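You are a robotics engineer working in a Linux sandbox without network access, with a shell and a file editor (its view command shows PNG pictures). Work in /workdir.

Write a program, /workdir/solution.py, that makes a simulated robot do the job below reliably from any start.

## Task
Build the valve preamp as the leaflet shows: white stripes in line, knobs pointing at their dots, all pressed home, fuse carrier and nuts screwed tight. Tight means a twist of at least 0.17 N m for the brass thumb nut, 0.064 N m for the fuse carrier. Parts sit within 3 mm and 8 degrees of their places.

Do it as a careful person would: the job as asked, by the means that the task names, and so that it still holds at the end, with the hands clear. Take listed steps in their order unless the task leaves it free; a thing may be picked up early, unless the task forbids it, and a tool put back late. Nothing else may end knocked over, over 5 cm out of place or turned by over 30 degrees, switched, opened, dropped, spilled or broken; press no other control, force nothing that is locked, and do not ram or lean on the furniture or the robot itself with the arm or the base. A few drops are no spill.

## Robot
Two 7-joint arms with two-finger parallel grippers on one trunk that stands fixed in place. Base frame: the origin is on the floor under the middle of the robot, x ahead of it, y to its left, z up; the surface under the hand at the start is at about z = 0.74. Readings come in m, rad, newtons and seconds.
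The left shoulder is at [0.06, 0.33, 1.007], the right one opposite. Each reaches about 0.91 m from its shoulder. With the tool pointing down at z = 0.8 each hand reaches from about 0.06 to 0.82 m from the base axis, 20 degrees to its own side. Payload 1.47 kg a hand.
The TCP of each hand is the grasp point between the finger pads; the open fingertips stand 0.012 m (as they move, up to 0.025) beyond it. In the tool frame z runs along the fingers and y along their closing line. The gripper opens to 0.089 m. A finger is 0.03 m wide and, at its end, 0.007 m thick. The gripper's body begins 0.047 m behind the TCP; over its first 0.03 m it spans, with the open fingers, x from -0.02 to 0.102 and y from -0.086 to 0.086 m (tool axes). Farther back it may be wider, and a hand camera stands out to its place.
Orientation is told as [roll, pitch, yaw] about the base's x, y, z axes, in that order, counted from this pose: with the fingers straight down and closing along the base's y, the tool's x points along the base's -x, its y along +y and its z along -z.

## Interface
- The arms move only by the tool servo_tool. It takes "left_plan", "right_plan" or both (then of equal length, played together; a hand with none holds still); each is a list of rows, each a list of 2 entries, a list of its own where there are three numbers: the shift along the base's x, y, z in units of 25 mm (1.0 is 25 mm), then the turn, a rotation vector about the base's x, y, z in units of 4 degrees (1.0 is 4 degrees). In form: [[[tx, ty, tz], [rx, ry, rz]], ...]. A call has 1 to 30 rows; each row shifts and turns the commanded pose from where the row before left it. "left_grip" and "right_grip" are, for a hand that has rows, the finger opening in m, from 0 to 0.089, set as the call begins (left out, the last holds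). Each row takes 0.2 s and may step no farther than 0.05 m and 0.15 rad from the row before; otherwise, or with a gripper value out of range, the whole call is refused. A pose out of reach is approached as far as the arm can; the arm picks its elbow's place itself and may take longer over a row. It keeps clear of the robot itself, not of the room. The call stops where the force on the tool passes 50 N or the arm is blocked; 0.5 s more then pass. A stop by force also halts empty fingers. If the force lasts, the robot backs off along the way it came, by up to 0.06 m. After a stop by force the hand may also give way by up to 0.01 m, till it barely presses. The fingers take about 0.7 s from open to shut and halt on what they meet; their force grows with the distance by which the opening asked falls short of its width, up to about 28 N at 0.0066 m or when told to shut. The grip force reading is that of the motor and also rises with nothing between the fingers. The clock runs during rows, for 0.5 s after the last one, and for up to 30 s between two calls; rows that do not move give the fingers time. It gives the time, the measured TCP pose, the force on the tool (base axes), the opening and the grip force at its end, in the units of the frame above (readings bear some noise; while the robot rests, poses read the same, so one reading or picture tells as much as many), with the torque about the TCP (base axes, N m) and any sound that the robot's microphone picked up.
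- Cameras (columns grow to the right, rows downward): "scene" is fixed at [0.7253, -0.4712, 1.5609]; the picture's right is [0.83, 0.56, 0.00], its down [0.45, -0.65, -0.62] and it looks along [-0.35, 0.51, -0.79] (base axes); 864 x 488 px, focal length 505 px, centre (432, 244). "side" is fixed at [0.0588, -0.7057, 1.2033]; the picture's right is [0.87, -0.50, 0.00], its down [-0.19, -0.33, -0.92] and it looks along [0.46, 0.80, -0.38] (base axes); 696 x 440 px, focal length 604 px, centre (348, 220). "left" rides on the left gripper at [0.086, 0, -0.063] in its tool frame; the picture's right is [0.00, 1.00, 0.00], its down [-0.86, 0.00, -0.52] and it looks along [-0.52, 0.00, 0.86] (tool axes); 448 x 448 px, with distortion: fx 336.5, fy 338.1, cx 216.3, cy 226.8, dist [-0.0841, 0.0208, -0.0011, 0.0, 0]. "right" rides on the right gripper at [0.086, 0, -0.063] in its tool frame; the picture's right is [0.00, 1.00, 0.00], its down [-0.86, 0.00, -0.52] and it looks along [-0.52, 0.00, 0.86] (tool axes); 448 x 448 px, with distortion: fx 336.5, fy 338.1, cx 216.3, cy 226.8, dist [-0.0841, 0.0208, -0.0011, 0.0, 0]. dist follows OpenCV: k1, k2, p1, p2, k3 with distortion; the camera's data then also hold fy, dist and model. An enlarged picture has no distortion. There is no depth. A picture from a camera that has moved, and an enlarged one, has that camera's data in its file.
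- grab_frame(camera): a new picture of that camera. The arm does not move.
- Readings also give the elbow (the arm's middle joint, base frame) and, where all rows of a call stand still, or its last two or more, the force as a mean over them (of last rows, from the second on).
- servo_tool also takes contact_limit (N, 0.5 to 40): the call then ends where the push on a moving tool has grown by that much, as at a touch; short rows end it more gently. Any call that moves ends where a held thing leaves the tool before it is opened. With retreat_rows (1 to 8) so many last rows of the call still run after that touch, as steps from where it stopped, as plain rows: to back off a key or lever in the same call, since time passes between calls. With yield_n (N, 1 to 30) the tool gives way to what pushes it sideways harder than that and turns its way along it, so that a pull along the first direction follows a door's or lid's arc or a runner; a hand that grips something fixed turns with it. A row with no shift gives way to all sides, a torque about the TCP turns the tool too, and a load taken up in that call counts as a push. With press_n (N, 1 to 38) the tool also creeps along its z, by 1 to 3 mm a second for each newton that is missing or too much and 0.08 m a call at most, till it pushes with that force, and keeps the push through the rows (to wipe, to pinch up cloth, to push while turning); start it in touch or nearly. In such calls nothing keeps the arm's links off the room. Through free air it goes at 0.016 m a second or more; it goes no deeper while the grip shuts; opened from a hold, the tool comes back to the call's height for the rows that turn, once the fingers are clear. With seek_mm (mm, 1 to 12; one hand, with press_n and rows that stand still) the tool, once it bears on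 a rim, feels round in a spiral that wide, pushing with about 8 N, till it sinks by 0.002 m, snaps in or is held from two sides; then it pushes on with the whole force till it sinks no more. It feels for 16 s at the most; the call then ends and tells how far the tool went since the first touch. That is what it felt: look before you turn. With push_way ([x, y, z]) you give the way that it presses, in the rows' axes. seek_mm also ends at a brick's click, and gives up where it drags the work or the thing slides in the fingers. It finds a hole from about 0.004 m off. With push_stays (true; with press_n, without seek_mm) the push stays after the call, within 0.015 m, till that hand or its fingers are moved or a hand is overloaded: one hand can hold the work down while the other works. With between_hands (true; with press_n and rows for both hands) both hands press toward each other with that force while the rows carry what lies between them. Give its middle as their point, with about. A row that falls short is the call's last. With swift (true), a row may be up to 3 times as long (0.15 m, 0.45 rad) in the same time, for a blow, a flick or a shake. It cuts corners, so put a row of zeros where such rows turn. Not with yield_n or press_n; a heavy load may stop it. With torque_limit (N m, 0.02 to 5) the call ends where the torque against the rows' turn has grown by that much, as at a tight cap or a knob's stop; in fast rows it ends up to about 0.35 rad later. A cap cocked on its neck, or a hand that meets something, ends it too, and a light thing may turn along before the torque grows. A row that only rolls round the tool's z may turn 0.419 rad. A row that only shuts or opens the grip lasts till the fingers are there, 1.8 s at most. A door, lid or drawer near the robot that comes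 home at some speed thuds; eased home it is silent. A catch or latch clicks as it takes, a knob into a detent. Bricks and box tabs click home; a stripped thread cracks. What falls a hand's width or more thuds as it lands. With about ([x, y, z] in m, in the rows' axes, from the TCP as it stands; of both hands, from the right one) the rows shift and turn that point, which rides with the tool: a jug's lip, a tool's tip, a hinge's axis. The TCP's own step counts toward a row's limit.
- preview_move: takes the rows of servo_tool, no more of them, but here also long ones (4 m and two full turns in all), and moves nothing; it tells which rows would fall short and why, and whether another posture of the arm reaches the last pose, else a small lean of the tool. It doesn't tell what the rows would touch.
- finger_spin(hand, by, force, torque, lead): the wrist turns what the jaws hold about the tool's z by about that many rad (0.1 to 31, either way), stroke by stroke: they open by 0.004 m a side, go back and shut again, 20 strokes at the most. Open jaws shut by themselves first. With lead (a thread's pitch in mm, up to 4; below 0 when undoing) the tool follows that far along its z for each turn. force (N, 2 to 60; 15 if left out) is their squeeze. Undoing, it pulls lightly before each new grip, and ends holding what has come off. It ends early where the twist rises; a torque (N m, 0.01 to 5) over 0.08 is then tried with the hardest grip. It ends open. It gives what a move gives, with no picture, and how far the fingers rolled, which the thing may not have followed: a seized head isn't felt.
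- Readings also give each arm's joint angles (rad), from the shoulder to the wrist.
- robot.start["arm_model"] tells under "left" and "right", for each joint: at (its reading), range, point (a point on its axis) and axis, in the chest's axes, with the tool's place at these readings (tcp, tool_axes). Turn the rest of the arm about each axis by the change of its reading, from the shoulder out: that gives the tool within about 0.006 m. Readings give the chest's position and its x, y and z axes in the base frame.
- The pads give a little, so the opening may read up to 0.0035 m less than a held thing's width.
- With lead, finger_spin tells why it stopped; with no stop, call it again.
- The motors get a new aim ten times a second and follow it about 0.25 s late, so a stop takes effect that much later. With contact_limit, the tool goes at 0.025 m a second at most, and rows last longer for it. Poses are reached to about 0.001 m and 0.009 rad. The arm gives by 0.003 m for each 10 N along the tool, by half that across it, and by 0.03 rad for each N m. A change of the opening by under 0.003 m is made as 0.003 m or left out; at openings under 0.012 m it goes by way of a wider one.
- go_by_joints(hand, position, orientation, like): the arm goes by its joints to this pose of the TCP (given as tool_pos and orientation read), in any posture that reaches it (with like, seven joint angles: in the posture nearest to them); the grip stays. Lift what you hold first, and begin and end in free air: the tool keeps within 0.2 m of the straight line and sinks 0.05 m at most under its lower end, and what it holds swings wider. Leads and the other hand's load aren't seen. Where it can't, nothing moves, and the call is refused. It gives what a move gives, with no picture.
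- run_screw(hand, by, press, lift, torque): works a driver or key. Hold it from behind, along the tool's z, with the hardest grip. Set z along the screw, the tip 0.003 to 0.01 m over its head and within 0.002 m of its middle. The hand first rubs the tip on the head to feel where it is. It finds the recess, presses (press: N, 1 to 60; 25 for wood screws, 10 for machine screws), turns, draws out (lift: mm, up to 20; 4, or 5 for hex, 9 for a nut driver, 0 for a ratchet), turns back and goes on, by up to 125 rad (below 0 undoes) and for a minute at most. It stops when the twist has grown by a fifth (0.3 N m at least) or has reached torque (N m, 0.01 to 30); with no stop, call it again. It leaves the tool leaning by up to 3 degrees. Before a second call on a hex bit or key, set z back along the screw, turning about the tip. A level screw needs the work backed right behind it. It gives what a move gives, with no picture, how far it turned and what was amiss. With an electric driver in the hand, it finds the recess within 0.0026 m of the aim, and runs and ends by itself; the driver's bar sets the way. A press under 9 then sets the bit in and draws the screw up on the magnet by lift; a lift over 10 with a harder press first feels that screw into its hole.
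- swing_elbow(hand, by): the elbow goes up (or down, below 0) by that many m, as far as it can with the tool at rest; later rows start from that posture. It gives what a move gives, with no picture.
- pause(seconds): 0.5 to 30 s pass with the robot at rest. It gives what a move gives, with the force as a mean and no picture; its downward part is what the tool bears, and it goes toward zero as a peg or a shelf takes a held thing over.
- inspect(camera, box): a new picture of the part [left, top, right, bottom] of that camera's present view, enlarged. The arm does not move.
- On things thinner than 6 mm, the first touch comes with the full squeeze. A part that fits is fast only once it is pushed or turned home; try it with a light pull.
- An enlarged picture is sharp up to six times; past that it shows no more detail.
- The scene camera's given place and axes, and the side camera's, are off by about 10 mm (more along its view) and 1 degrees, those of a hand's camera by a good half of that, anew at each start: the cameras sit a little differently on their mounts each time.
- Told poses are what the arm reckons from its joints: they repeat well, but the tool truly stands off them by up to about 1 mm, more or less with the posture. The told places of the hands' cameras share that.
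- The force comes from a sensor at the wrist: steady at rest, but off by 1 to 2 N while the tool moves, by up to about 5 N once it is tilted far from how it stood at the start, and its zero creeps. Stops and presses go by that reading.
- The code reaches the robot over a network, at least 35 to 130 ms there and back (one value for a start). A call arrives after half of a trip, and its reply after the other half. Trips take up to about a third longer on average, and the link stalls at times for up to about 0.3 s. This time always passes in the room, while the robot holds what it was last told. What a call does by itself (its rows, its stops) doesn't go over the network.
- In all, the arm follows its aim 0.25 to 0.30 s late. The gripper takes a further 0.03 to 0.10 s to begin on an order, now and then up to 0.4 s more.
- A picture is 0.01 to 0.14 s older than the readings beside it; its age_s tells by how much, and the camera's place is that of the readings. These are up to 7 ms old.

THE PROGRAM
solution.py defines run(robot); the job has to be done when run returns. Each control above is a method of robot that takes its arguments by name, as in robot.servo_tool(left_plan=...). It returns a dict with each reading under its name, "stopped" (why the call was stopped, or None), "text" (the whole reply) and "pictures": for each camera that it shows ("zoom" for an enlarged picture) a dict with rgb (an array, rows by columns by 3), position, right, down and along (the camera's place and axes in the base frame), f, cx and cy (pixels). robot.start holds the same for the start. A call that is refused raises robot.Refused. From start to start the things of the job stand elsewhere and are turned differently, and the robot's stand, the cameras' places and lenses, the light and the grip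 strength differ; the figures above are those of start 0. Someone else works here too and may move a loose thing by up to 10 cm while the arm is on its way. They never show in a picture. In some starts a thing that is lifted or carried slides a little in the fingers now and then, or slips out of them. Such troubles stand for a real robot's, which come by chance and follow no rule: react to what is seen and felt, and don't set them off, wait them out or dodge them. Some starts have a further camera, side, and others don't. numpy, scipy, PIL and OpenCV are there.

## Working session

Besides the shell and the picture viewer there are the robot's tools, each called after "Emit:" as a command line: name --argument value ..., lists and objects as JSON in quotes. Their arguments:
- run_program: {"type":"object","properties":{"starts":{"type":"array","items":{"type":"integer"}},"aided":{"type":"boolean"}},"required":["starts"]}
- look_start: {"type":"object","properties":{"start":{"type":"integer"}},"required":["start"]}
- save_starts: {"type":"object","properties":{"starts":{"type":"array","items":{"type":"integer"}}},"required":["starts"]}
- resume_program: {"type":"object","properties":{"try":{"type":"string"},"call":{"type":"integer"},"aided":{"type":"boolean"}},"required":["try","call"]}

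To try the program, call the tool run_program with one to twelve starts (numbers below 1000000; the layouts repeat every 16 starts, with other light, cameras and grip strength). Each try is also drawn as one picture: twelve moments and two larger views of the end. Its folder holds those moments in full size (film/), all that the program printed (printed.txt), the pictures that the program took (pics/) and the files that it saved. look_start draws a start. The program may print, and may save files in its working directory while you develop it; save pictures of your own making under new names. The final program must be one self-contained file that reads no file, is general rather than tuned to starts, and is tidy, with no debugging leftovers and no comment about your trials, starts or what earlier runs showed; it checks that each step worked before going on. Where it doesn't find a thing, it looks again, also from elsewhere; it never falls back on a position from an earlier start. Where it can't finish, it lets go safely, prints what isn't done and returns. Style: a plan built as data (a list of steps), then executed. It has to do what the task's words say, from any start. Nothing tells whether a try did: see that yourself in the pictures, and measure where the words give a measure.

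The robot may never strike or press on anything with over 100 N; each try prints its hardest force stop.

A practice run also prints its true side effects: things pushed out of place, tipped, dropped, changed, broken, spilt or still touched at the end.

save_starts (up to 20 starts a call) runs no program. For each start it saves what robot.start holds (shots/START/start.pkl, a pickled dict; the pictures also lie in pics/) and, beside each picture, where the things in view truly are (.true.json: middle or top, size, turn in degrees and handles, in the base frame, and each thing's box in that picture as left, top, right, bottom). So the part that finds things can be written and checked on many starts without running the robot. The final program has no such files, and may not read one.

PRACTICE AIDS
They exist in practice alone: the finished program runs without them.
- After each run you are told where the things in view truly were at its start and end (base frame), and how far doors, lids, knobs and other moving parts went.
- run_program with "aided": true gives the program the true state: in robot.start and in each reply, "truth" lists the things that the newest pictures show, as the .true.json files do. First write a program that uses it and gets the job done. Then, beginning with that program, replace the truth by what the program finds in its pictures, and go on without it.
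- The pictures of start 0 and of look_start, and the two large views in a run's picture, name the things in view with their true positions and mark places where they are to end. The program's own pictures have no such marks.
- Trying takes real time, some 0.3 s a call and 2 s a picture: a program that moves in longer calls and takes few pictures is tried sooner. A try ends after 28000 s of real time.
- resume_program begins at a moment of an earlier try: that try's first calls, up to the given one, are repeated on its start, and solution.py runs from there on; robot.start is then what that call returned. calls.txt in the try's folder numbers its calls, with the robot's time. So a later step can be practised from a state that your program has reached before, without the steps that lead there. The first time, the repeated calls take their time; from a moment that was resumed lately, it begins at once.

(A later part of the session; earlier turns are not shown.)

```bash
cd /workdir; cat src/g_scene.py src/h_plan.py
```

```text
# ---------------------------------------------------------------- the parts and the scene

def bar(a, b, facing, count):
    """Points along a white mark that faces this way; it runs in the plane x = 0."""
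    return np.c_[line(a, b, count)[:, :3] * MM, np.tile(facing, (count, 1))]


BASE_STRIPE = np.vstack([bar((0, -16, 15), (0, -16, 28), (0, -1, 0), 4), bar((0, -15.2, 28.7), (0, -15.8, 28.7), UP, 2)])
BODY_STRIPE = np.vstack([bar((0, -17.4, 25), (0, -17.4, 56), (0, -1, 0), 4), bar((0, -10, 59.3), (0, -16, 59.3), UP, 3)])
POINTER = bar((0, 3, 19), (0, 11, 19), UP, 5)
LIKELY = 0.44


@dataclass(eq=False)
class Kind:
    name: str
    shape: Turned
    count: int
    mark: np.ndarray = None
    spigot: float = 0.0

    def stances(self):
        """The ways it can rest on a level top: (tilt, height of its foot)."""
        shape = self.shape
        stances = [(90 * DEG, shape.radius)]
        if shape.dome is None:
            stances.append((np.pi, shape.length))
        if not self.spigot:
            stances.append((0.0, 0.0))
        elif self.spigot < 0.015:
            stances += [(25 * DEG, 1.5 * MM), (50 * DEG, 3 * MM), (100 * DEG, shape.radius + 9 * MM)]
        return stances


KINDS = {kind.name: kind for kind in [
    Kind('guard', GUARD, 1),
    Kind('capacitor', CAPACITOR, 2, None, 0.010),
    Kind('transformer', TRANSFORMER, 1, BODY_STRIPE, 0.013),
    *[Kind(f'{colour} knob', shape, 1, POINTER) for colour, shape in KNOBS.items()],
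    Kind('nut', NUT, 2),
    Kind('large valve', LARGE_VALVE, 1, BASE_STRIPE, 0.013),
    Kind('can', CAN, 2),
    Kind('small valve', SMALL_VALVE, 2, BASE_STRIPE, 0.013),
    Kind('fuse carrier', FUSE, 1, None, 0.021)]}


@dataclass(eq=False)
class Part:
    kind: Kind
    pose: np.ndarray
    marked: bool = False

    @property
    def upright(self):
        return self.pose[2, 2] > 0.997

    @property
    def middle(self):
        return point(self.pose, 0, 0, self.kind.shape.length / 2)


def find_mark(mark, T, views, room):
    """The turn about its own axis that puts a part's white mark where it is seen, and how plainly."""
    angles = np.arange(0, 360, 2) * DEG
    turned = T @ frame(about_z(angles))
    points, facing = apply(turned, mark[:, :3]), mark[:, 3:] @ np.swapaxes(turned[:, :3, :3], -1, -2)
    evidence, weight = np.zeros(len(angles)), np.full(len(angles), 3.0)
    for view in views:
        left, centre, right = (view.sample(view.project(points + side * MM * turned[:, None, :3, 0])).min(-1)
                               for side in (-2.2, 0, 2.2))
        seen = view.shows(points.reshape(-1, 3), room).reshape(centre.shape)
        seen = seen * ramp(np.sum(facing * unit(view.eye - points), -1), 0.1, 0.4)
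        evidence += (seen * np.clip(centre - np.maximum(left, right), -0.03, 0.2)).sum(1)
        weight += seen.sum(1)
    evidence = ndimage.gaussian_filter1d(evidence / weight, 1.5, mode='wrap')
    return angles[evidence.argmax()], evidence.max()


def overlap(a, b):
    """Whether two parts would be in the same place."""
    def core(part):
        inset = min(part.kind.shape.radius, part.kind.shape.length / 2)
        return apply(part.pose, np.linspace(inset, part.kind.shape.length - inset, 8)[:, None] * UP)

    return distance(core(a)[:, None], core(b)).min() < 0.7 * (a.kind.shape.radius + b.kind.shape.radius)


def sunk(drums, T, room, share):
    """Whether the drums' axis would come nearer to the room's things than this share of their radius."""
    low, high, radius = drums[drums[:, 1] - drums[:, 0] > 5 * MM].T
    axis = np.linspace(low, high, 5)[1:4, :, None] * T[:3, 2] + T[:3, 3]
    return room.overlap(axis, share * np.minimum(radius, (high - low) / 4)).any()


def can_rest(part, room):
    if part.kind.shape is GUARD:
        return True
    drums = part.kind.shape.drums
    return not sunk(drums[1:] if part.kind.spigot and part.upright else drums, part.pose, room, 0.2)


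def search_near(shape, T, lookouts, room, shift, turn):
    """The likeliest pose within this shift of T, and within this turn about the vertical, as a list."""
    turns = about_z(np.arange(-turn, turn + DEG, 3 * DEG)) @ T[:3, :3]
    middles = point(T, *shape.middle) + grid(*[np.arange(-shift, shift + MM, 1.5 * MM)] * 2, [0])
    return [pose for score, pose in search(shape, turns, middles, lookouts, room, 1)]


def hole_clue(T, views, room):
    """From -1 to 1: whether the pictures show the dark hole in the top of a can at T."""
    points = apply(T, np.vstack([ring(0, 0, 83, radius, 8)[:, :3] for radius in (3, 9)]) * MM)
    clues = [0.0]
    for view in views:
        if unit(view.eye - points[0]) @ T[:3, 2] > 0.25 and view.shows(points, room).all():
            inner, outer = np.median(view.sample(view.project(points)).mean(-1).reshape(2, -1), 1)
            clues.append(2 * ramp(inner / outer, 0.9, 0.7) - 1)
    return np.sum(clues) / max(len(clues) - 1, 1)


def rate(kind, T, views, room):
    """The likeness of a part at T, with the clues that tell it from its upturned self and from its kin."""
    score = likeness(kind.shape, T, views, room)
    if kind.shape is CAN:
        score += 0.12 * hole_clue(T, views, room)
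    if kind.shape is NUT or kind.mark is POINTER:
        pointer = ramp(find_mark(POINTER, T, views, room)[1], 0.02, 0.06)
        score += 0.1 * pointer * (1 if kind.mark is POINTER else -1)
    return score


def examine(kind, T, views, room, spreads=(2, 1.4, 1, 0.7)):
    """Fits a part to the pictures, starting from T; gives its likeness and the part."""
    shape = kind.shape
    views = [view for view in views if view.shows(apply(T, shape.skin[::3]), None).any()]
    if not views:
        return 0.0, Part(kind, T)
    tilting = 0.01 if abs(T[2, 2]) > 0.995 else 0.08
    T = fit(shape, T, views, [3 * MM, 3 * MM, MM, tilting, tilting, 0.1], spreads, room)
    poses = [T] if kind.spigot or T[2, 2] > 0.9 else [T, T @ frame(rotation([np.pi, 0, 0]), shape.length * UP)]
    return max(((rate(kind, pose, views, room), Part(kind, pose)) for pose in poses), key=lambda entry: entry[0])


@dataclass
class Scene:
    """Where everything is, as last seen; the poses of fitted parts are in the chassis's frame."""
    bench: np.ndarray
    chassis: np.ndarray
    loose: list
    fitted: list

    def room(self, without=None):
        def on(T, x, y, half_x, half_y, top, rounding=0, yaw=0.0, slope=0.0):
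            return prism(T @ level(x * MM, y * MM, 0, yaw), half_x * MM, half_y * MM, MAT + top * MM, rounding * MM, slope)

        bench, chassis = self.bench, self.chassis
        prisms = [
            on(bench, 0, 95, 400, 265, 0),
            *[on(bench, x, y, 25, half, top) for x, y, half, top in RACKS],
            *[on(bench, 360, y, 25, 6, 14) for y in (-90, 90)],
            on(bench, 0, 233, 75, 212, 135, yaw=np.pi / 2, slope=1.8),
            on(bench, 0, 330, 212, 25, 270),
            on(chassis, 0, 0, 140, 95, 50),
            *[on(chassis, x, 0, 6, 97, 54) for x in (-146, 146)],
            on(chassis, 89, -62, 34, 20, 54),
            *[on(chassis, x, y, 0, 0, 64, 16.3) for x, y in OCTAL_SOCKETS],
            *[on(chassis, x, 0, 0, 0, 62, 14.7) for x in (-25, 40)],
            on(chassis, 100, 0, 0, 0, 74, 8.8),
            *[on(chassis, x, -58, 0, 0, 67, 4) for x in (-100, -45, 10)],
            *[on(chassis, x, 58, 0, 0, top, radius) for x in (-122, 122) for top, radius in ((146, 6), (165, 3))]]
        for base, parts in ((np.eye(4), self.loose), (chassis, self.fitted)):
            prisms += [solid for part in parts if part is not without for solid in part.kind.shape.prisms(base @ part.pose)]
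        return Room(prisms)

    def rack_poses(self, kind):
        """Where a part of this kind would stand in each hole of the racks that takes it."""
        return [self.bench @ frame(p=np.array(hole) * MM - kind.spigot * UP)
                for hole in RACK_HOLES if 0 < kind.spigot < hole[2] * MM]

    def guesses(self, kind, lookouts, bare, room):
        """Poses in which the pictures may show a part of this kind."""
        shape, guesses = kind.shape, self.rack_poses(kind)
        places = grid(np.arange(-0.56, 0.56, 0.0035), np.arange(-0.29, 0.42, 0.0035), [0])
        places = apply(self.bench, places[(np.abs(places[:, 0]) > 0.212) | (places[:, 1] < 0.16)])
        places[:, 2] = bare.height(places)
        places = places[(places[:, 2] < MAT + 0.068) & (room.height(places) == places[:, 2])]
        on_chassis = places[:, 2] > MAT + 0.04
        if shape is CAN:
            guesses += [pose for _, pose in search(CAN_TOP, np.eye(3)[None], places + CAN_TOP.middle, lookouts, None, 3)]
        for region, count in ((places[~on_chassis], 3 + 3 * kind.count), (places[on_chassis], 2)):
            found = []
            for tilt, foot in kind.stances():
                turns = about_z(np.arange(0, 360, 15 if 0 < tilt < np.pi else 360) * DEG) @ rotation([0, tilt, 0])
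                found += search(shape, turns, region + (foot + np.cos(tilt) * shape.middle[2]) * UP, lookouts, room, count)
            found.sort(key=lambda guess: -guess[0])
            for pose in [pose for score, pose in found if not sunk(shape.drums[[shape.main]], pose, room, 0.1)][:count]:
                guesses += search_near(shape, pose, lookouts, room, 6 * MM, 12 * DEG)
        return guesses

    def guard_guesses(self, lookouts):
        """Poses in which the pictures may show the guard: near its rests first, then anywhere."""
        turns = about_z(np.arange(0, 180, 3) * DEG)
        for left, height in ((0.28, 0.010), (-0.5, 0.010), (-0.5, 0.0), (-0.5, -0.012), (-0.5, 0.024)):
            places = apply(self.bench, grid(np.arange(left, 0.5, 0.004), np.arange(-0.2, 0.2, 0.004), [height]))
            for score, pose in search(GUARD, turns, places + GUARD.middle, lookouts, None, 1):
                yield pose

    def find_parts(self, lookouts):
        """Finds anew all the parts that aren't fitted yet, the plainest kinds first."""
        before, self.loose = self.loose, []
        bare = self.room()
        views = [view for lookout in lookouts for view in lookout.views]
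        for kind in KINDS.values():
            wanted = kind.count - sum(part.kind is kind for part in self.fitted)
            if not wanted:
                continue
            room = self.room()
            last_seen = [part.pose for part in before if part.kind is kind]
            if kind.shape is GUARD:
                rated = (examine(kind, pose, views, room) for pose in chain(last_seen, self.guard_guesses(lookouts)))
            else:
                rated = sorted((examine(kind, pose, views, room) for pose in last_seen + self.guesses(kind, lookouts, bare, room)),
                               key=lambda entry: -entry[0])
            for score, part in rated:
                if score > LIKELY and can_rest(part, room) and not any(overlap(part, other) for other in self.loose):
                    self.loose.append(part)
                    wanted -= 1
                    if not wanted:
                        break


# ---------------------------------------------------------------- choosing grips and moves

TURNS = 24
SPINS = frame(about_z(np.arange(TURNS) * 2 * np.pi / TURNS))
SPIN_SUMS = (np.arange(TURNS)[:, None] + np.arange(TURNS)) % TURNS
FINGER_PLAY = 3.5 * MM
LEAST_GAP = 1.5 * MM
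LEAST_SPARE_REACH = 0.012
MOST_TILT = 68 * DEG
MOVE_COST = 5.0
HOVER = 0.035


@dataclass
class Grip:
    """The tool's frame in the part's, how wide the part is there, and how poor a hold that is."""
    frame: np.ndarray
    width: float
    cost: float

    @property
    def opening(self):
        return min(self.width + 2 * FINGER_PLAY, FULL_OPENING)

    @property
    def balls(self):
        """The open hand, then the four corners of the fingertips as they are when shut on the part."""
        corners = grid([-PAD_HALF_WIDTH, PAD_HALF_WIDTH], [-self.width / 2, self.width / 2], [tip_depth(self.width)], [0])
        return np.vstack([finger_balls(self.opening), HOUSING_BALLS + [0, 0, 0, 3 * MM], corners])


def grip_at(R, tips, width, cost):
    return Grip(frame(R, np.array(tips) - tip_depth(width) * R[:, 2]), width, cost)


def slanted(slant):
    return rotation([0, -slant, 0]) @ FINGERS_DOWN


def side_grip(shape, slant, past, height):
    """A grip across a turned part with the fingers slanted from its axis, and the middle of their tips
    this far past the axis and this high up it; None if the pads would hold too little of it."""
    R, tips = slanted(slant), [past, 0, height]
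    z = np.arange(0, shape.length, 0.5 * MM)
    radius = np.max([r * ((z >= low) & (z <= high)) for low, high, r in shape.drums], 0)
    across, _, along = ((z[:, None] * UP - tips) @ R).T
    inset = np.minimum(PAD_HALF_WIDTH - np.abs(across), np.minimum(-along, PAD_LENGTH + along))
    widest = np.max(radius * (inset > -2 * MM))
    held = (inset > 1.5 * MM) & (radius > widest - 0.3 * MM)
    if widest < 0.009 or held.sum() < 10:
        return None
    lever = abs(z[held].mean() - shape.length / 2) * abs(np.sin(slant))
    return grip_at(R, tips, 2 * widest, 0.012 / np.ptp(z[held]) + 0.005 / inset[held].max() + lever / 0.04)


def grips_on(shape):
    """Grips across a part at all slants, and from end to end, also with the pads off to one side."""
    if shape is GUARD:
        return [grip_at(slanted(slant), [along, 0, corner + PAD_HALF_WIDTH * abs(np.sin(slant))], 2 * shape.radius,
                        abs(along) / 0.03 + corner / 0.005 + 2)
                for slant in np.array([0, -15, 15, -30, 30]) * DEG
                for along in np.arange(-2, 3) * 0.04 for corner in np.array([-6, -2.5, 2]) * MM]
    low = shape.drums[shape.drums[:, 2] > 0.009, 0].min()
    heights = np.linspace(low + 2.5 * MM, shape.length - 2.5 * MM, 7)
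    depths = np.linspace(3.5 * MM, shape.radius - 2 * MM, 3)
    deeper = shape.radius + np.array([1, 4] if shape.length < 0.04 else []) * MM
    asides = np.array([0, -6, 6, -11, 11]) * MM
    grips = []
    for slant in np.array([0, 15, 30, 38, 45, 52, 60, 72, 90, 108, 122, 135, 150, 165, 180]) * DEG:
        pasts = np.r_[depths, deeper] - PAD_HALF_WIDTH * abs(np.cos(slant)) if np.sin(slant) > 0.4 else asides
        for sign in ((1, -1) if np.sin(slant) > 0.01 else (1,)):
            grips += [side_grip(shape, sign * slant, sign * past, height) for past in pasts for height in heights]
    spans = [(0.0, depth, 3 + 0.008 / depth) for depth in depths]
    if low > 0.005 and shape.dome is None:
        spans.append((low, -shape.drums[0, 2] - LEAST_GAP, 7))
    for start, depth, cost in spans:
        if shape.length - start < FULL_OPENING - 0.005:
            grips += [grip_at(np.array([[0, sign, 0], [0, 0, sign], [1, 0, 0]], float).T,
                              [depth, aside, (start + shape.length) / 2], shape.length - start, cost + abs(aside) / 0.01)
                      for sign in (1, -1) for aside in asides]
    return [grip for grip in grips if grip]


@dataclass(eq=False)
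class Rest:
    """A pose in which a part may be left, from what height it may be let go, and how poor a choice it is."""
    pose: np.ndarray
    drop: float = 0.0
    in_hole: bool = False
    cost: float = 0.0


@dataclass
class Move:
    """One hand takes a part at the tool pose pick and lets it go at the tool pose put."""
    hand: Hand
    part: Part
    grip: Grip
    rest: Rest
    pick: np.ndarray
    put: np.ndarray

    @property
    def load(self):
        return np.pad(apply(inverse(self.grip.frame), self.part.kind.shape.skin), ((0, 0), (0, 1)))


def squared(part):
    """The part's pose as it rests; unless its mark is known, turned about its axis so that its y is level."""
    T, middle = part.pose, part.kind.shape.middle
    tilt = np.arccos(np.clip(T[2, 2], -1, 1))
    if np.sin(tilt) < 0.08:
        R = about_z(heading(T)) @ rotation([0, np.pi * (tilt > 1), 0])
    else:
        R = about_z(np.arctan2(T[1, 2], T[0, 2])) @ rotation([0, tilt, 0])
    return frame(R, point(T, *middle) - R @ middle)


def free_spots(bench, room, count):
    """The roomiest places on the mat, each with the radius that is free round it."""
    step = 0.005
    xs, ys = np.arange(-0.405, 0.41, step), np.arange(-0.175, 0.365, step)
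    places = apply(bench, grid(xs, ys, [0]))
    free = np.abs(room.height(places) - MAT) < MM
    space = ndimage.distance_transform_edt(free.reshape(len(xs), -1)).ravel() * step - step / 2
    merit, spots = np.minimum(space, 0.06) - 0.1 * ramp(places[:, 0], 0.55, 1.0), []
    for _ in range(count):
        k = merit.argmax()
        spots.append((places[k], space[k]))
        merit[distance(places, places[k]) < 0.09] = -1
    return spots


def upright_rests(kind, scene, room):
    """Free holes of the racks, or free spots of the mat, where a part of this kind stands."""
    radius = kind.shape.radius
    if kind.spigot:
        return [Rest(pose, kind.spigot - 7 * MM, True) for pose in scene.rack_poses(kind)
                if not room.overlap(point(pose, 0, 0, kind.spigot + radius + 0.004), radius + 0.003)]
    return [Rest(level(*place, heading(scene.bench)), 4 * MM, cost=0.02 / space)
            for place, space in free_spots(scene.bench, room, 8) if space > radius + 0.008]


def lying_rests(kind, scene, room):
    shape, rests = kind.shape, []
    for place, space in free_spots(scene.bench, room, 6):
        for yaw in heading(scene.bench) + np.arange(8) * np.pi / 4:
            R = about_z(yaw) @ rotation([0, np.pi / 2, 0])
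            pose = frame(R, place + shape.radius * UP - shape.length / 2 * R[:, 2])
            axis = apply(pose, np.linspace(0.2, 0.8, 4)[:, None] * shape.length * UP)
            if not room.overlap(axis + 0.012 * UP, shape.radius + 0.011).any():
                rests.append(Rest(pose, 6 * MM, cost=0.04 / space))
    return rests


class Planner:
    """Finds the first of the fewest and safest moves that bring a part to a goal.

    Its tables hold a cost for each hand, each grip and each of TURNS turns of that grip round the part.
    """

    def __init__(self, hands, scene, part):
        self.hands, self.scene, self.part = hands, scene, part
        self.room = scene.room(without=part)
        self.grips = grips_on(part.kind.shape)
        self.frames = SPINS @ np.array([grip.frame for grip in self.grips])[:, None]
        self.balls = np.array([grip.balls for grip in self.grips], np.float32)
        self.grip_costs = np.array([grip.cost for grip in self.grips])[:, None] + MOVE_COST
        self.turns = np.arange(TURNS) % (TURNS // 2 if part.kind.shape is GUARD else 1) == 0
        self.start = squared(part)
        self.picks = self.table(Rest(self.start))[0]

    def table(self, rest, allowed=True):
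        """The cost of holding the part at this rest, and how far above it the part must be let go."""
        T = rest.pose @ self.frames
        tilt = tilt_of(T)
        reach = np.array([np.minimum(*(hand.arm.spare_reach(moved(T, rise * UP)) for rise in (0, HOVER + 0.02)))
                          for hand in self.hands])
        g, k = np.nonzero(allowed & self.turns & (tilt < MOST_TILT) & (reach.max(0) > LEAST_SPARE_REACH))
        costs, drops = np.full(tilt.shape, np.inf), np.zeros(tilt.shape)
        if len(g):
            points, radii = apply(T[g, k].astype(np.float32), self.balls[g, :, :3]), self.balls[g, :, 3]
            fits = ~Room(self.part.kind.shape.prisms(rest.pose)).overlap(points[:, :-4], radii[:, :-4]).any(1)
            g, k, points, radii = g[fits], k[fits], points[fits], radii[fits]
            drops[g, k] = self.room.overlap(points, radii + LEAST_GAP).max(1)
            fits = drops[g, k] <= rest.drop
            g, k, points, radii = g[fits], k[fits], points[fits], radii[fits]
            costs[g, k] = 0.5 * (tilt[g, k] / 0.8) ** 2 + drops[g, k] / (4 * MM)
            for gap in (3.5 * MM, 8 * MM):
                costs[g, k] += ramp(self.room.overlap(points, radii + gap).max(1) - drops[g, k], 0, 2 * gap)
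        costs = costs + 2 * ramp(reach, 0.06, 0.01) + 0.3 * ramp(reach, 0.2, 0)
        return np.where(reach > LEAST_SPARE_REACH, costs, np.inf), drops

    def next_move(self, goal):
        """The move to make now, or None. The last move is made from an upright rest, with the hand nearly upright."""
        kind, slants = self.part.kind, tilt_of(self.frames)
        table, drops = self.table(goal, slants < 31 * DEG)
        right_way = np.arange(TURNS) == 0 if self.part.marked else self.turns
        options = [(goal, table + 8 * slants, drops, np.where(right_way, 0, np.inf))]
        move = self.choose(options) if self.part.upright else None
        tables = []
        for more_rests in (upright_rests, lying_rests):
            if move is None and options and kind.shape is not GUARD and np.isfinite(self.picks).any():
                onward = np.min([(table[..., SPIN_SUMS] + left).min(-1) for _, table, _, left in options], 0)
                onward = onward + self.grip_costs
                useful = np.isfinite(onward).any((0, 2)) | np.isfinite(self.picks).any((0, 2)) | (more_rests is upright_rests)
                tables += [(rest, *self.table(rest, useful[:, None])) for rest in more_rests(kind, self.scene, self.room)]
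                options = [(rest, table, drops, (table[..., SPIN_SUMS] + onward[:, :, None]).min((0, 1, 3))
                            + rest.cost + 1.5 * distance([self.start[:3, 3], goal.pose[:3, 3]], rest.pose[:3, 3]).sum())
                           for rest, table, drops in tables]
                move = self.choose(options)
        return move

    def move_aside(self, away_from):
        """A move that takes the part out of the way of another, or None."""
        for more_rests in (upright_rests, lying_rests):
            move = self.choose([(rest, *self.table(rest, np.isfinite(self.picks).any((0, 2))[:, None]), np.full(TURNS, rest.cost))
                                for rest in more_rests(self.part.kind, self.scene, self.room)
                                if distance(rest.pose[:2, 3], away_from.middle[:2]) > 0.1])
            if move:
                return move
        return None

    def choose(self, options):
        """The cheapest move that the arm can really make to one of these options:
        (rest, its table, its drops, the cost that is left for each turn of the part there)."""
        h, g, k = np.nonzero(np.isfinite(self.picks))
        first = (self.picks + self.grip_costs)[h, g, k, None]
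        totals = np.array([first + table[h[:, None], g[:, None], SPIN_SUMS[k]] + left for _, table, _, left in options])
        order = np.flatnonzero(np.isfinite(totals))
        refused = {hand: np.reshape(hand.failed_at, (-1, 4, 4)) for hand in self.hands}
        for index in order[totals.ravel()[order].argsort()[:20000]]:
            option, n, turn = np.unravel_index(index, totals.shape)
            rest, _, drops, _ = options[option]
            hand, spin = self.hands[h[n]], SPIN_SUMS[k[n], turn]
            move = Move(hand, self.part, self.grips[g[n]], rest, self.start @ self.frames[g[n], k[n]],
                        moved(rest.pose @ self.frames[g[n], spin], drops[g[n], spin] * UP))
            if not any(alike(pose, refused[hand]).any() for pose in (move.pick, move.put)):
                fault = self.first_fault(move)
                if fault is None:
                    return move
                refused[hand] = np.concatenate([refused[hand], fault[None]])
                if sum(map(len, refused.values())) > 60:
                    break
        return None

    def first_fault(self, move):
        """The first of a move's two poses that the arm has no way to, or None."""
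        arm, balls = move.hand.arm, hand_balls(move.grip.opening)
        there = route(arm, HOME_POSTURE, move.hand.home, moved(move.pick, HOVER * UP), balls, self.scene.room())
        joints = there and arm.follow(there[1], straight(there[0][-1], move.pick), self.room)
        if joints is None:
            return move.pick
        return None if route(arm, joints, move.pick, move.put, np.vstack([balls, move.load]), self.room) else move.put


def alike(T, others):
    return (distance(T[:3, 3], others[:, :3, 3]) < 0.05) & (np.abs(others - T)[:, :3, :3].max((1, 2)) < 0.17)
```

```bash
cd /workdir; cat src/i_look.py dev/wrap.py; cat lg.sh fits.sh dev/resume.py; ls exp
```

```text
# ---------------------------------------------------------------- looking

def flat_doubt(shift, turn, rise=0.1 * MM):
    """The doubt of a thing that stays level."""
    return [shift, shift, rise, 1e-4, 1e-4, turn]


def match(shape, T, views, room):
    return np.concatenate([edge_match(view, shape, T, room) for view in views] + [np.full(10, 0.5)]).mean()


class Observer:
    """Keeps the scene up to date with the hands' cameras."""

    def __init__(self, hands):
        self.hands = hands
        self.scene = Scene(None, None, [], [])
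        self.surveys = 0

    @property
    def room(self):
        """The room as far as it is known; till then, anything up to the leaflet's height may be anywhere."""
        return Room([prism(np.eye(4), 2, 2, MAT + 0.25)]) if self.scene.bench is None else self.scene.room()

    def visit(self, hand, poses):
        """Takes the hand to the first of the poses that it can reach; False if there is none."""
        room = self.room
        if hand.opening < FULL_OPENING - 0.003:
            hand.grip(FULL_OPENING)
        for pose in poses:
            if hand.arm.spare_reach(pose) > 0.015 and not room.lift(pose, hand.balls, 0.02):
                way = route(hand.arm, hand.joints, hand.pose, pose, hand.balls, room)
                if way:
                    hand.move(way[0], rest=2)
                    return True
        return False

    def view_from(self, hand, target, size, bearing, away=0.22):
        """A list with one picture of the target from about this bearing, or an empty list."""
        def poses():
            for more, slant, turn in grid([0, 0.05], np.array([33, 43, 23, 53]) * DEG, np.array([0, 25, -25, 55, -55]) * DEG):
                eye = target + (away + more) * about_z(bearing) @ [np.sin(slant), 0, np.cos(slant)]
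                yield viewing_pose(eye, target, bearing + np.pi + turn)

        return [hand.zoom(target, size)] if self.visit(hand, poses()) else []

    def find_chassis(self, views):
        """The chassis's pose, or None. Once it is known, parts on it may hide much of it."""
        scene = self.scene
        places = grid(np.arange(0.3, 0.8, 0.005), np.arange(-0.28, 0.28, 0.005), [MAT + CHASSIS.middle[2]])
        found = search(CHASSIS, about_z(np.arange(0, 360, 3) * DEG), places, [Lookout(views)], None, 4)
        if scene.bench is None:
            return found[0][1] if found and found[0][0] > 0.07 else None
        for pose in [scene.chassis] + [pose for _, pose in found]:
            room = Scene(scene.bench, pose, [], scene.fitted).room()
            pose = fit(CHASSIS, pose, views, flat_doubt(0.005, 0.03), [4, 3, 2, 1.5, 1], room)
            if match(CHASSIS, pose, views, room) > 0.6:
                return pose
        return None

    def overview(self, hand, side):
        """Looks at the whole table, from one spot after another till the chassis shows."""
        for eye, target in (((0.33, 0.1), (0.53, 0.03)), ((0.4, 0.2), (0.6, 0.05)), ((0.3, 0.0), (0.45, -0.05))):
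            if self.visit(hand, [viewing_pose(np.array([eye[0], side * eye[1], 1.2]), (target[0], side * target[1], MAT), 0)]):
                views = hand.tiles()
                chassis = self.find_chassis(views)
                if chassis is not None:
                    return views, chassis
        raise Trouble('the chassis is not to be seen')

    def survey(self):
        """Looks over the table with both hands, each time from other spots, and finds everything anew."""
        scene, spots = self.scene, []
        shift = about_z(2.4 * self.surveys) @ [0.05 * min(self.surveys, 1), 0, 0]
        for hand, side in zip(self.hands, (1, -1)):
            views, chassis = self.overview(hand, side)
            spots.append(views)
            scene.chassis = chassis
            middle = chassis[:3, 3] if scene.bench is None else scene.bench[:3, 3]
            for eye, target, yaw in (((-0.17, 0.13), (-0.04, 0.16), 20), ((-0.17, 0.38), (-0.04, 0.33), 20),
                                     ((0.08, 0.38), (-0.01, 0.33), 170), ((0.08, 0.13), (-0.01, 0.16), 170)):
                eye, target = middle + shift + [eye[0], side * eye[1], 0.42], middle + [target[0], side * target[1], 0]
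                if self.visit(hand, [viewing_pose(eye - [back, 0, back / 2], target, side * yaw * DEG) for back in (0, 0.05, 0.1)]):
                    spots.append(hand.tiles())
            hand.park(self.room)
        views = [view for spot in spots for view in spot]
        if scene.bench is None:
            self.calibrate(chassis, spots)
        else:
            scene.chassis = fit(CHASSIS, chassis, views, flat_doubt(0.005, 0.03), [2, 1.5, 1, 0.7], self.room)
        self.surveys += 1
        scene.find_parts([Lookout(spot) for spot in spots])

    def calibrate(self, chassis, spots):
        """Finds how the cameras sit on the hands, and with that the chassis and the mat."""
        scene, views = self.scene, [view for spot in spots for view in spot]
        for hand in self.hands:
            own = [view for view in views if view.hand is hand]
            scene.chassis = fit(CHASSIS, chassis, own, flat_doubt(0.01, 0.03), [8, 6, 5, 4, 3, 2, 1.5, 1], calibrate=[hand])
        places = scene.chassis[:3, 3] + BENCH.middle + grid(*[np.arange(-0.14, 0.14, 0.004)] * 2, [0])
        bench = search(BENCH, about_z(np.arange(-115, -65) * DEG), places, [Lookout(spot) for spot in spots], None, 1)[0][1]
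        scene.bench = fit(BENCH, bench, views, flat_doubt(0.004, 0.02), [3, 2, 1])
        for hand, side in zip(self.hands, (1, -1)):
            for bearing, size, away in ((210, 0.26, 0.29), (240, 0.14, 0.2), (330, 0.26, 0.29), (30, 0.14, 0.2), (120, 0.2, 0.26)):
                target = scene.chassis[:3, 3] + [0, side * 0.04, 0.06]
                views += self.view_from(hand, target, size, side * bearing * DEG, away)
            hand.park(self.room)
            own = [view for view in views if view.hand is hand]
            scene.chassis = fit(CHASSIS, scene.chassis, own, flat_doubt(0.01, 0.03), [3, 2, 1.5, 1], calibrate=[hand])
            for view in own:
                view.mask_fingers()
            scene.chassis = fit(CHASSIS_DETAIL, scene.chassis, own, flat_doubt(0.01, 0.03), [1, 0.7, 0.5, 0.4], calibrate=[hand])
            if match(CHASSIS_DETAIL, scene.chassis, own, self.room) < 0.7:
                scene.bench = None
                raise Trouble(f'the {hand.side} camera could not be calibrated')
        scene.bench = fit(BENCH, scene.bench, views, flat_doubt(0.002, 0.01), [2, 1, 0.7])

    def nearest_hand(self, place):
        return min(self.hands, key=lambda hand: distance(hand.arm.shoulder, place))

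    def orbit(self, hand, target, size, bearings):
        side = np.sign(hand.arm.shoulder[1])
        return [view for bearing in bearings for view in self.view_from(hand, target, size, side * bearing * DEG)]

    def study(self, part):
        """Looks at a loose part from all round, to know its pose well and, if it stands, where its mark is."""
        kind, hand, room = part.kind, self.nearest_hand(part.middle), self.scene.room(without=part)
        size = 0.3 if kind.shape is GUARD else kind.shape.length + 0.06
        views = []
        for bearings in ((200, 320, 80), (20, 260, 140)):
            views += self.orbit(hand, part.middle, size, bearings)
            lookouts = [Lookout([view]) for view in views]
            near = search_near(kind.shape, part.pose, lookouts, room, 0.02, 0 if part.upright else 30 * DEG)
            score, seen = max((examine(kind, pose, views, room) for pose in [part.pose] + near), key=lambda entry: entry[0])
            part.marked = False
            if score > LIKELY and len(views) > 1:
                part.pose = seen.pose
                if kind.mark is None or not part.upright or self.read_mark(hand, part, views, room):
                    hand.park(self.room)
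                    return
        raise Trouble(f'the {kind.name} is not where it was seen')

    def read_mark(self, hand, part, views, room):
        """Turns the part's pose to where its white mark is, after a further look that faces the mark."""
        mark = part.kind.mark
        angle, evidence = find_mark(mark, part.pose, views, room)
        if evidence > 0.015:
            spot = point(part.pose @ frame(about_z(angle)), *mark[:, :3].mean(0))
            outward = spot - part.pose[:3, 3]
            views = views + self.view_from(hand, spot, 0.06, np.arctan2(outward[1], outward[0]), 0.19)
            angle, evidence = find_mark(mark, part.pose, views, room)
        part.marked = evidence > 0.025
        part.pose = part.pose @ frame(about_z(angle))
        return part.marked

    def check_before_pick(self, hand, part):
        """The part's pose as the hand that is about to take it sees it."""
        shape, room = part.kind.shape, self.scene.room(without=part)
        views = [hand.zoom(part.middle, 0.2 if shape is GUARD else shape.length + 0.05)]
        start = squared(part)
        pose = fit(shape, start, views, flat_doubt(MM, 0.01 * (not part.upright or shape is GUARD), 0.3 * MM), [1.5, 1, 0.7, 0.5], room)
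        if rate(part.kind, pose, views, room) < 0.36:
            raise Trouble(f'the {part.kind.name} has moved')
        return pose

    def held_pose(self, hand, shape, held):
        """How a part sits in the hand, which it may have slid in; held is its expected pose in the tool's frame."""
        tool = hand.pose
        T = tool @ held
        views = [hand.zoom(point(T, 0, 0, shape.length / 2), 0.2 if shape is GUARD else shape.length + 0.04)]
        x, y, z = tool[:3, :3].T
        pivot = point(tool, 0, 0, tip_depth(hand.opening) - 0.01) - point(T, *shape.middle)
        motions = np.array([[*x, 0, 0, 0], [*z, 0, 0, 0], [*np.cross(pivot, y), *y],
                            [*y, 0, 0, 0], [0, 0, 0, *x], [0, 0, 0, *z]]).T * [1.5 * MM, 2 * MM, 0.04, 0.5 * MM, 0.002, 0.004]
        fits = [fit(shape, T, views, motions * wide, spreads) for wide, spreads in ((1, [1.2, 0.8, 0.5, 0.3]),
                                                                                   (3, [5, 4, 3, 2, 1.2, 0.8, 0.5, 0.3]))]
        scores = [match(shape, pose, views, None) + bonus for pose, bonus in zip(fits, (0.03, 0))]
        return inverse(tool) @ fits[int(np.argmax(scores))]

    def check_before_put(self, hand, shape, T, target, held_part):
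        """The pose of the chassis or the mat as the hand sees it past what it holds."""
        view, room = hand.zoom(target, 0.17), self.scene.room(without=held_part)
        view.mask(hand.load[:, :3] * 1.05)
        centre = point(T, *shape.middle) - target
        motions = np.diag(flat_doubt(1.5 * MM, 0.004, 0.3 * MM))
        motions[:3, 5] = 0.004 * np.cross(UP, centre)
        T = fit(shape, T, [view], motions, [2, 1.3, 0.8, 0.5], room)
        return T, match(shape, T, [view], room)


# ================= DEV LOGGING (not part of the final program)
import pickle, time, traceback
np.set_printoptions(precision=1, suppress=True, linewidth=200)
LOG = open('log.txt', 'w')
STATE = {'n': 0, 't': 0, 'truth': {}, 'pics': 0}
def log(*a):
    print('[%d %.0fs]' % (STATE['n'], STATE['t']), *a, file=LOG, flush=True)
def _ps(T):
    y, l = yaw_and_lean(T); return '(%.1f %.1f %.1f y%.1f l%.1f,%.1f)' % (*T[:3, 3] * 1e3, y / DEG, *l[:2] / DEG)
def _pp(T):
    return '(%.1f %.1f %.1f h%.1f ax %.2f %.2f %.2f)' % (*T[:3, 3] * 1e3, heading(T) / DEG, *T[:3, 2])
_call = Link.call
def call(self, control, **a):
    STATE['n'] += 1
    r = _call(self, control, **a)
    STATE['t'] = r.get('time_s', STATE['t'])
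    if control == 'inspect': STATE['pics'] += 1
    if 'left_tool_pos' in r and control != 'inspect':
        side = a.get('hand') or ('left' if 'left_plan' in a else 'right'); h = STATE['hands'][side]
        o = {k: (round(v, 4) if isinstance(v, float) else v) for k, v in a.items() if 'plan' not in k and k not in ('position', 'orientation', 'like', 'push_way')}
        extra = [l for l in r['text'].split('\n') if 'heard' in l or 'first touch' in l]
        log('   ', control[:5], side[0], len(a.get(side + '_plan', [])), o or '', _ps(h.pose), 'F', h.reading('contact_force'), 'Mz %.3f' % h.reading('wrist_torque')[2], 'w %.1f' % (h.opening * 1e3),
            (r['stopped'] or '').split('hand): ')[-1][:50], *[e[:110] for e in extra])
    return r
Link.call = call
def spy(owner, name, show):
    f = getattr(owner, name) if owner else globals()[name]
    def g(*a, **k):
        t = time.process_time(); r = f(*a, **k)
        try:
            s = show(r, *a)
            if s: log(name, s, '%.1fs' % (time.process_time() - t))
        except Exception: log(traceback.format_exc())
        return r
    setattr(owner, name, g) if owner else globals().__setitem__(name, g)
def _move(m):
    return m and '%s %s w%.1f c%.1f pick %s put %s hole=%s' % (m.hand.side, m.part.kind.name, m.grip.width * 1e3, m.grip.cost, _ps(m.pick), _ps(m.put), m.rest.in_hole)
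def _diff(a, b):
    return 'd %s r %s' % ((b[:3, 3] - a[:3, 3]) * 1e3, rotation_vector(b[:3, :3] @ a[:3, :3].T) / DEG)
LAST = {}
spy(None, 'likeness', lambda r, *a: LAST.__setitem__('like', r))
spy(None, 'match', lambda r, *a: LAST.__setitem__('match', LAST.get('match', [])[-1:] + [round(float(r), 2)]))
spy(None, 'find_mark', lambda r, *a: LAST.__setitem__('mark', '%.0f %.3f' % (r[0] / DEG, r[1])))
spy(None, 'examine', lambda r, *a: LAST.__setitem__('exam', LAST.get('exam', [])[-1:] + [round(float(r[0]), 2)]))
spy(Observer, 'survey', lambda r, o: 'chassis %s bench %s\n' % (_pp(o.scene.chassis), _pp(o.scene.bench)) + ' '.join('%s %s' % (p.kind.name, p.middle * 1e3) for p in o.scene.loose))
spy(Observer, 'calibrate', lambda r, o, *a: '%s %s' % ([h.mount_error * 1e3 for h in o.hands], LAST['match']))
spy(Observer, 'study', lambda r, o, p: '%s %s mid %s %s mark %s' % (p.kind.name, _pp(p.pose), p.middle * 1e3, LAST['exam'], LAST.get('mark') if p.marked else None))
spy(Observer, 'check_before_pick', lambda r, o, h, p: '%s like %.2f' % (_diff(squared(p), r), LAST['like']))
spy(Observer, 'held_pose', lambda r, o, h, s, held: '%s %s' % (_diff(held, r), LAST['match']))
spy(Observer, 'check_before_put', lambda r, o, h, s, T, target, p: 'd %s yaw %.2f match %.2f' % ((point(r[0] @ inverse(T), *target) - target) * 1e3, wrap(heading(r[0]) - heading(T)) / DEG, r[1]))
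spy(Builder, 'plan_move', lambda r, *a: _move(r))
spy(Builder, 'carry', lambda r, *a: 'put ' + _ps(r[0]))
spy(Builder, 'plan_strokes', lambda r, *a: '%s %s %d' % (r[0].side, _ps(r[2][0]), len(r[2])))
_print = print
def print(*a, **k):
    _print(*a, **k)
    if 'file' not in k: log('!!!', *a)
def _dump(b):
    sc = b.scene
    return dict(bench=sc.bench, chassis=sc.chassis, loose=[(p.kind.name, p.pose) for p in sc.loose], fitted=[(p.kind.name, p.pose) for p in sc.fitted],
                mount=[h.mount_error for h in b.hands], surveys=b.observer.surveys)
_carry_out = Builder.carry_out
def carry_out(self, step):
    STATE['hands'] = {h.side: h for h in self.hands}
    log('=== STEP', step.name)
    STATE.setdefault('saves', {})[step.name] = (STATE['n'], _dump(self)); pickle.dump(STATE['saves'], open('saves.pkl', 'wb'))
    try: return _carry_out(self, step)
    except Exception: log(traceback.format_exc()); raise
Builder.carry_out = carry_out
_VIEWS = open('views.bin', 'wb')
_view_init = View.__init__
def view_init(self, shot, hand):
    _view_init(self, shot, hand); self.n = STATE['n']
    z = {k: v for k, v in shot.items() if k != 'rgb'}; z['rgb'] = cv2.imencode('.jpg', shot['rgb'], [1, 97])[1]
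    pickle.dump((self.n, hand.side, z, hand.pose, hand.opening, hand.mount_error.copy()), _VIEWS); _VIEWS.flush()
View.__init__ = view_init
_EV = open('events.bin', 'wb')
def event(tag, **k):
    pickle.dump((STATE['n'], tag, k), _EV); _EV.flush()
spy(Observer, 'study', lambda r, o, p: event('study', kind=p.kind.name, pose=p.pose, marked=p.marked))
spy(Observer, 'check_before_pick', lambda r, o, h, p: event('hover', kind=p.kind.name, pose=r))
spy(Observer, 'held_pose', lambda r, o, h, s, held: event('held', kind=[k for k in KINDS if KINDS[k].shape is s][0], pose=h.pose @ r, before=h.pose @ held))
spy(Observer, 'check_before_put', lambda r, o, h, s, T, target, p: event('base', kind='chassis' if s is CHASSIS_DETAIL else 'bench', pose=r[0]))
spy(Builder, 'advance', lambda r, b, s: event('scene', scene=_dump(b)))
spy(Observer, 'survey', lambda r, o: event('scene', scene=dict(bench=o.scene.bench, chassis=o.scene.chassis, loose=[(p.kind.name, p.pose) for p in o.scene.loose], fitted=[(p.kind.name, p.pose) for p in o.scene.fitted], mount=[h.mount_error for h in o.hands])))
_builder_init = Builder.__init__
def builder_init(self, robot):
    pickle.dump({k: v for k, v in robot.start.items() if k in ('arm_model', 'pictures', 'chest axes', 'chest position')}, open('start.pkl', 'wb'))
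    _builder_init(self, robot)
Builder.__init__ = builder_init
#!/bin/bash
# lg.sh START [lo hi]: the log of the newest run of a start; without a range only the headlines
d=$(ls -d /workdir/runs/*_start$1 | sort | tail -1)
if [ -z "$2" ]; then grep -v '^\[[0-9]* [0-9]*s\]     ' $d/log.txt | grep -v '^guard \[' | cut -c1-200
else awk -v a=$2 -v b=$3 '{split($1,x,"["); n=x[2]+0; if (n>=a && n<=b) print}' $d/log.txt | sed -e 's/the force on the tool changed.*/TOUCH/' -e 's/it sank and bears again, or is held from two sides/SANK/' -e 's/the [a-z]* tool went since the first touch/went/' -e 's/^\(\[[0-9]*\) [0-9]*s\]  */\1] /' -e 's/servo //' -e "s/'//g" | cut -c1-210; fi
#!/bin/bash
# fits.sh RUNPREFIX: one line per step with the presses
python - "$@" <<'P'
import sys,glob,re
for d in sorted(glob.glob('/workdir/runs/'+sys.argv[1]+'*')):
    print(d.split('/')[-1]); o=''; z=0
    for l in open(d+'/log.txt'):
        if '=== STEP' in l: o+=' | '+l.split()[-1]+':'
        elif 'carry put' in l: z=float(l.split('(')[1].split()[2]); 
        elif 'servo' in l and ('press_n' in l or "'contact_limit': 3}" in l or "'contact_limit': 2.5" in l):
            zz=float(l.split('(')[1].split()[2])-z; k='S' if 'seek' in l else 'p'+re.search(r"press_n': (\d+)",l)[1]+'@' if 'press_n' in l else 'h' if '2.5' in l.split('(')[0] else 't'
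            o+=' %s%.0f%s%s'%(k,zz,'*' if 'snap' in l else '','!' if 'passed' in l else '')
        elif '!!!' in l: o+=' <%s>'%l.split(': ')[-1].strip()[:40]
    print('  ',o)
P
"resume.py RUN CALL [exp file]: builds a solution.py that goes on from that call of that run"
from lab import *
import base64, subprocess
d=run_dir(sys.argv[1]); n=int(sys.argv[2]); s=int(d.split('start')[-1])
st=pickle.load(open(d+'/start.pkl','rb')) if os.path.exists(d+'/start.pkl') else pickle.load(open(f'/workdir/shots/{s}/start.pkl','rb'))
keep={'arm_model':st['arm_model'],'pictures':{k:dict(f=float(st['pictures'][k]['f']),cx=float(st['pictures'][k]['cx']),cy=float(st['pictures'][k]['cy']),rgb=np.zeros((1,448),np.uint8)) for k in('left','right')},'chest axes':st['chest axes'],'chest position':st['chest position']}
sc=[e for e in run_events(sys.argv[1]) if e[1]=='scene' and e[0]<=n][-1]; print('scene of call',sc[0],'fitted',len(sc[2]['scene']['fitted']),'->',os.path.basename(d))
blob=base64.b64encode(pickle.dumps((keep,sc[2]['scene']))).decode()
txt=f'''
import base64
def restored(robot):
    keep, d = pickle.loads(base64.b64decode({blob!r}))
    robot.start.update(keep); STATE['n'] = {n}
    b = Builder(robot); sc = b.scene; sc.bench, sc.chassis = d['bench'], d['chassis']
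    sc.loose = [Part(KINDS[k], P) for k, P in d['loose']]; sc.fitted = [Part(KINDS[k], P) for k, P in d['fitted']]
    for h, m in zip(b.hands, d['mount']): h.mount_error = m
    b.observer.surveys = 1; b.up_to_date = True; STATE['hands'] = {{h.side: h for h in b.hands}}
    if 'left_tool_pos' not in robot.start: b.hands[0].link.call('pause', seconds=0.5)
    event('scene', scene=d)
    return b
def run(robot):
    b = restored(robot)
    if 'experiment' in globals(): return experiment(b)
    log("undone", [s.name for s in b.build(PLAN[globals().get("FIRST", len(b.scene.fitted)):])])
'''
open('/workdir/exp/_resume.py','w').write(txt+(open('/workdir/'+sys.argv[3]).read() if len(sys.argv)>3 else ''))
subprocess.run(['/workdir/build.sh','dev','exp/_resume.py'])
_resume.py
base.py
e1.py
e10.py
e2.py
e3.py
e4.py
e5.py
e6.py
e7.py
e8.py
e9.py
lim.py
x1.py
x2.py
```

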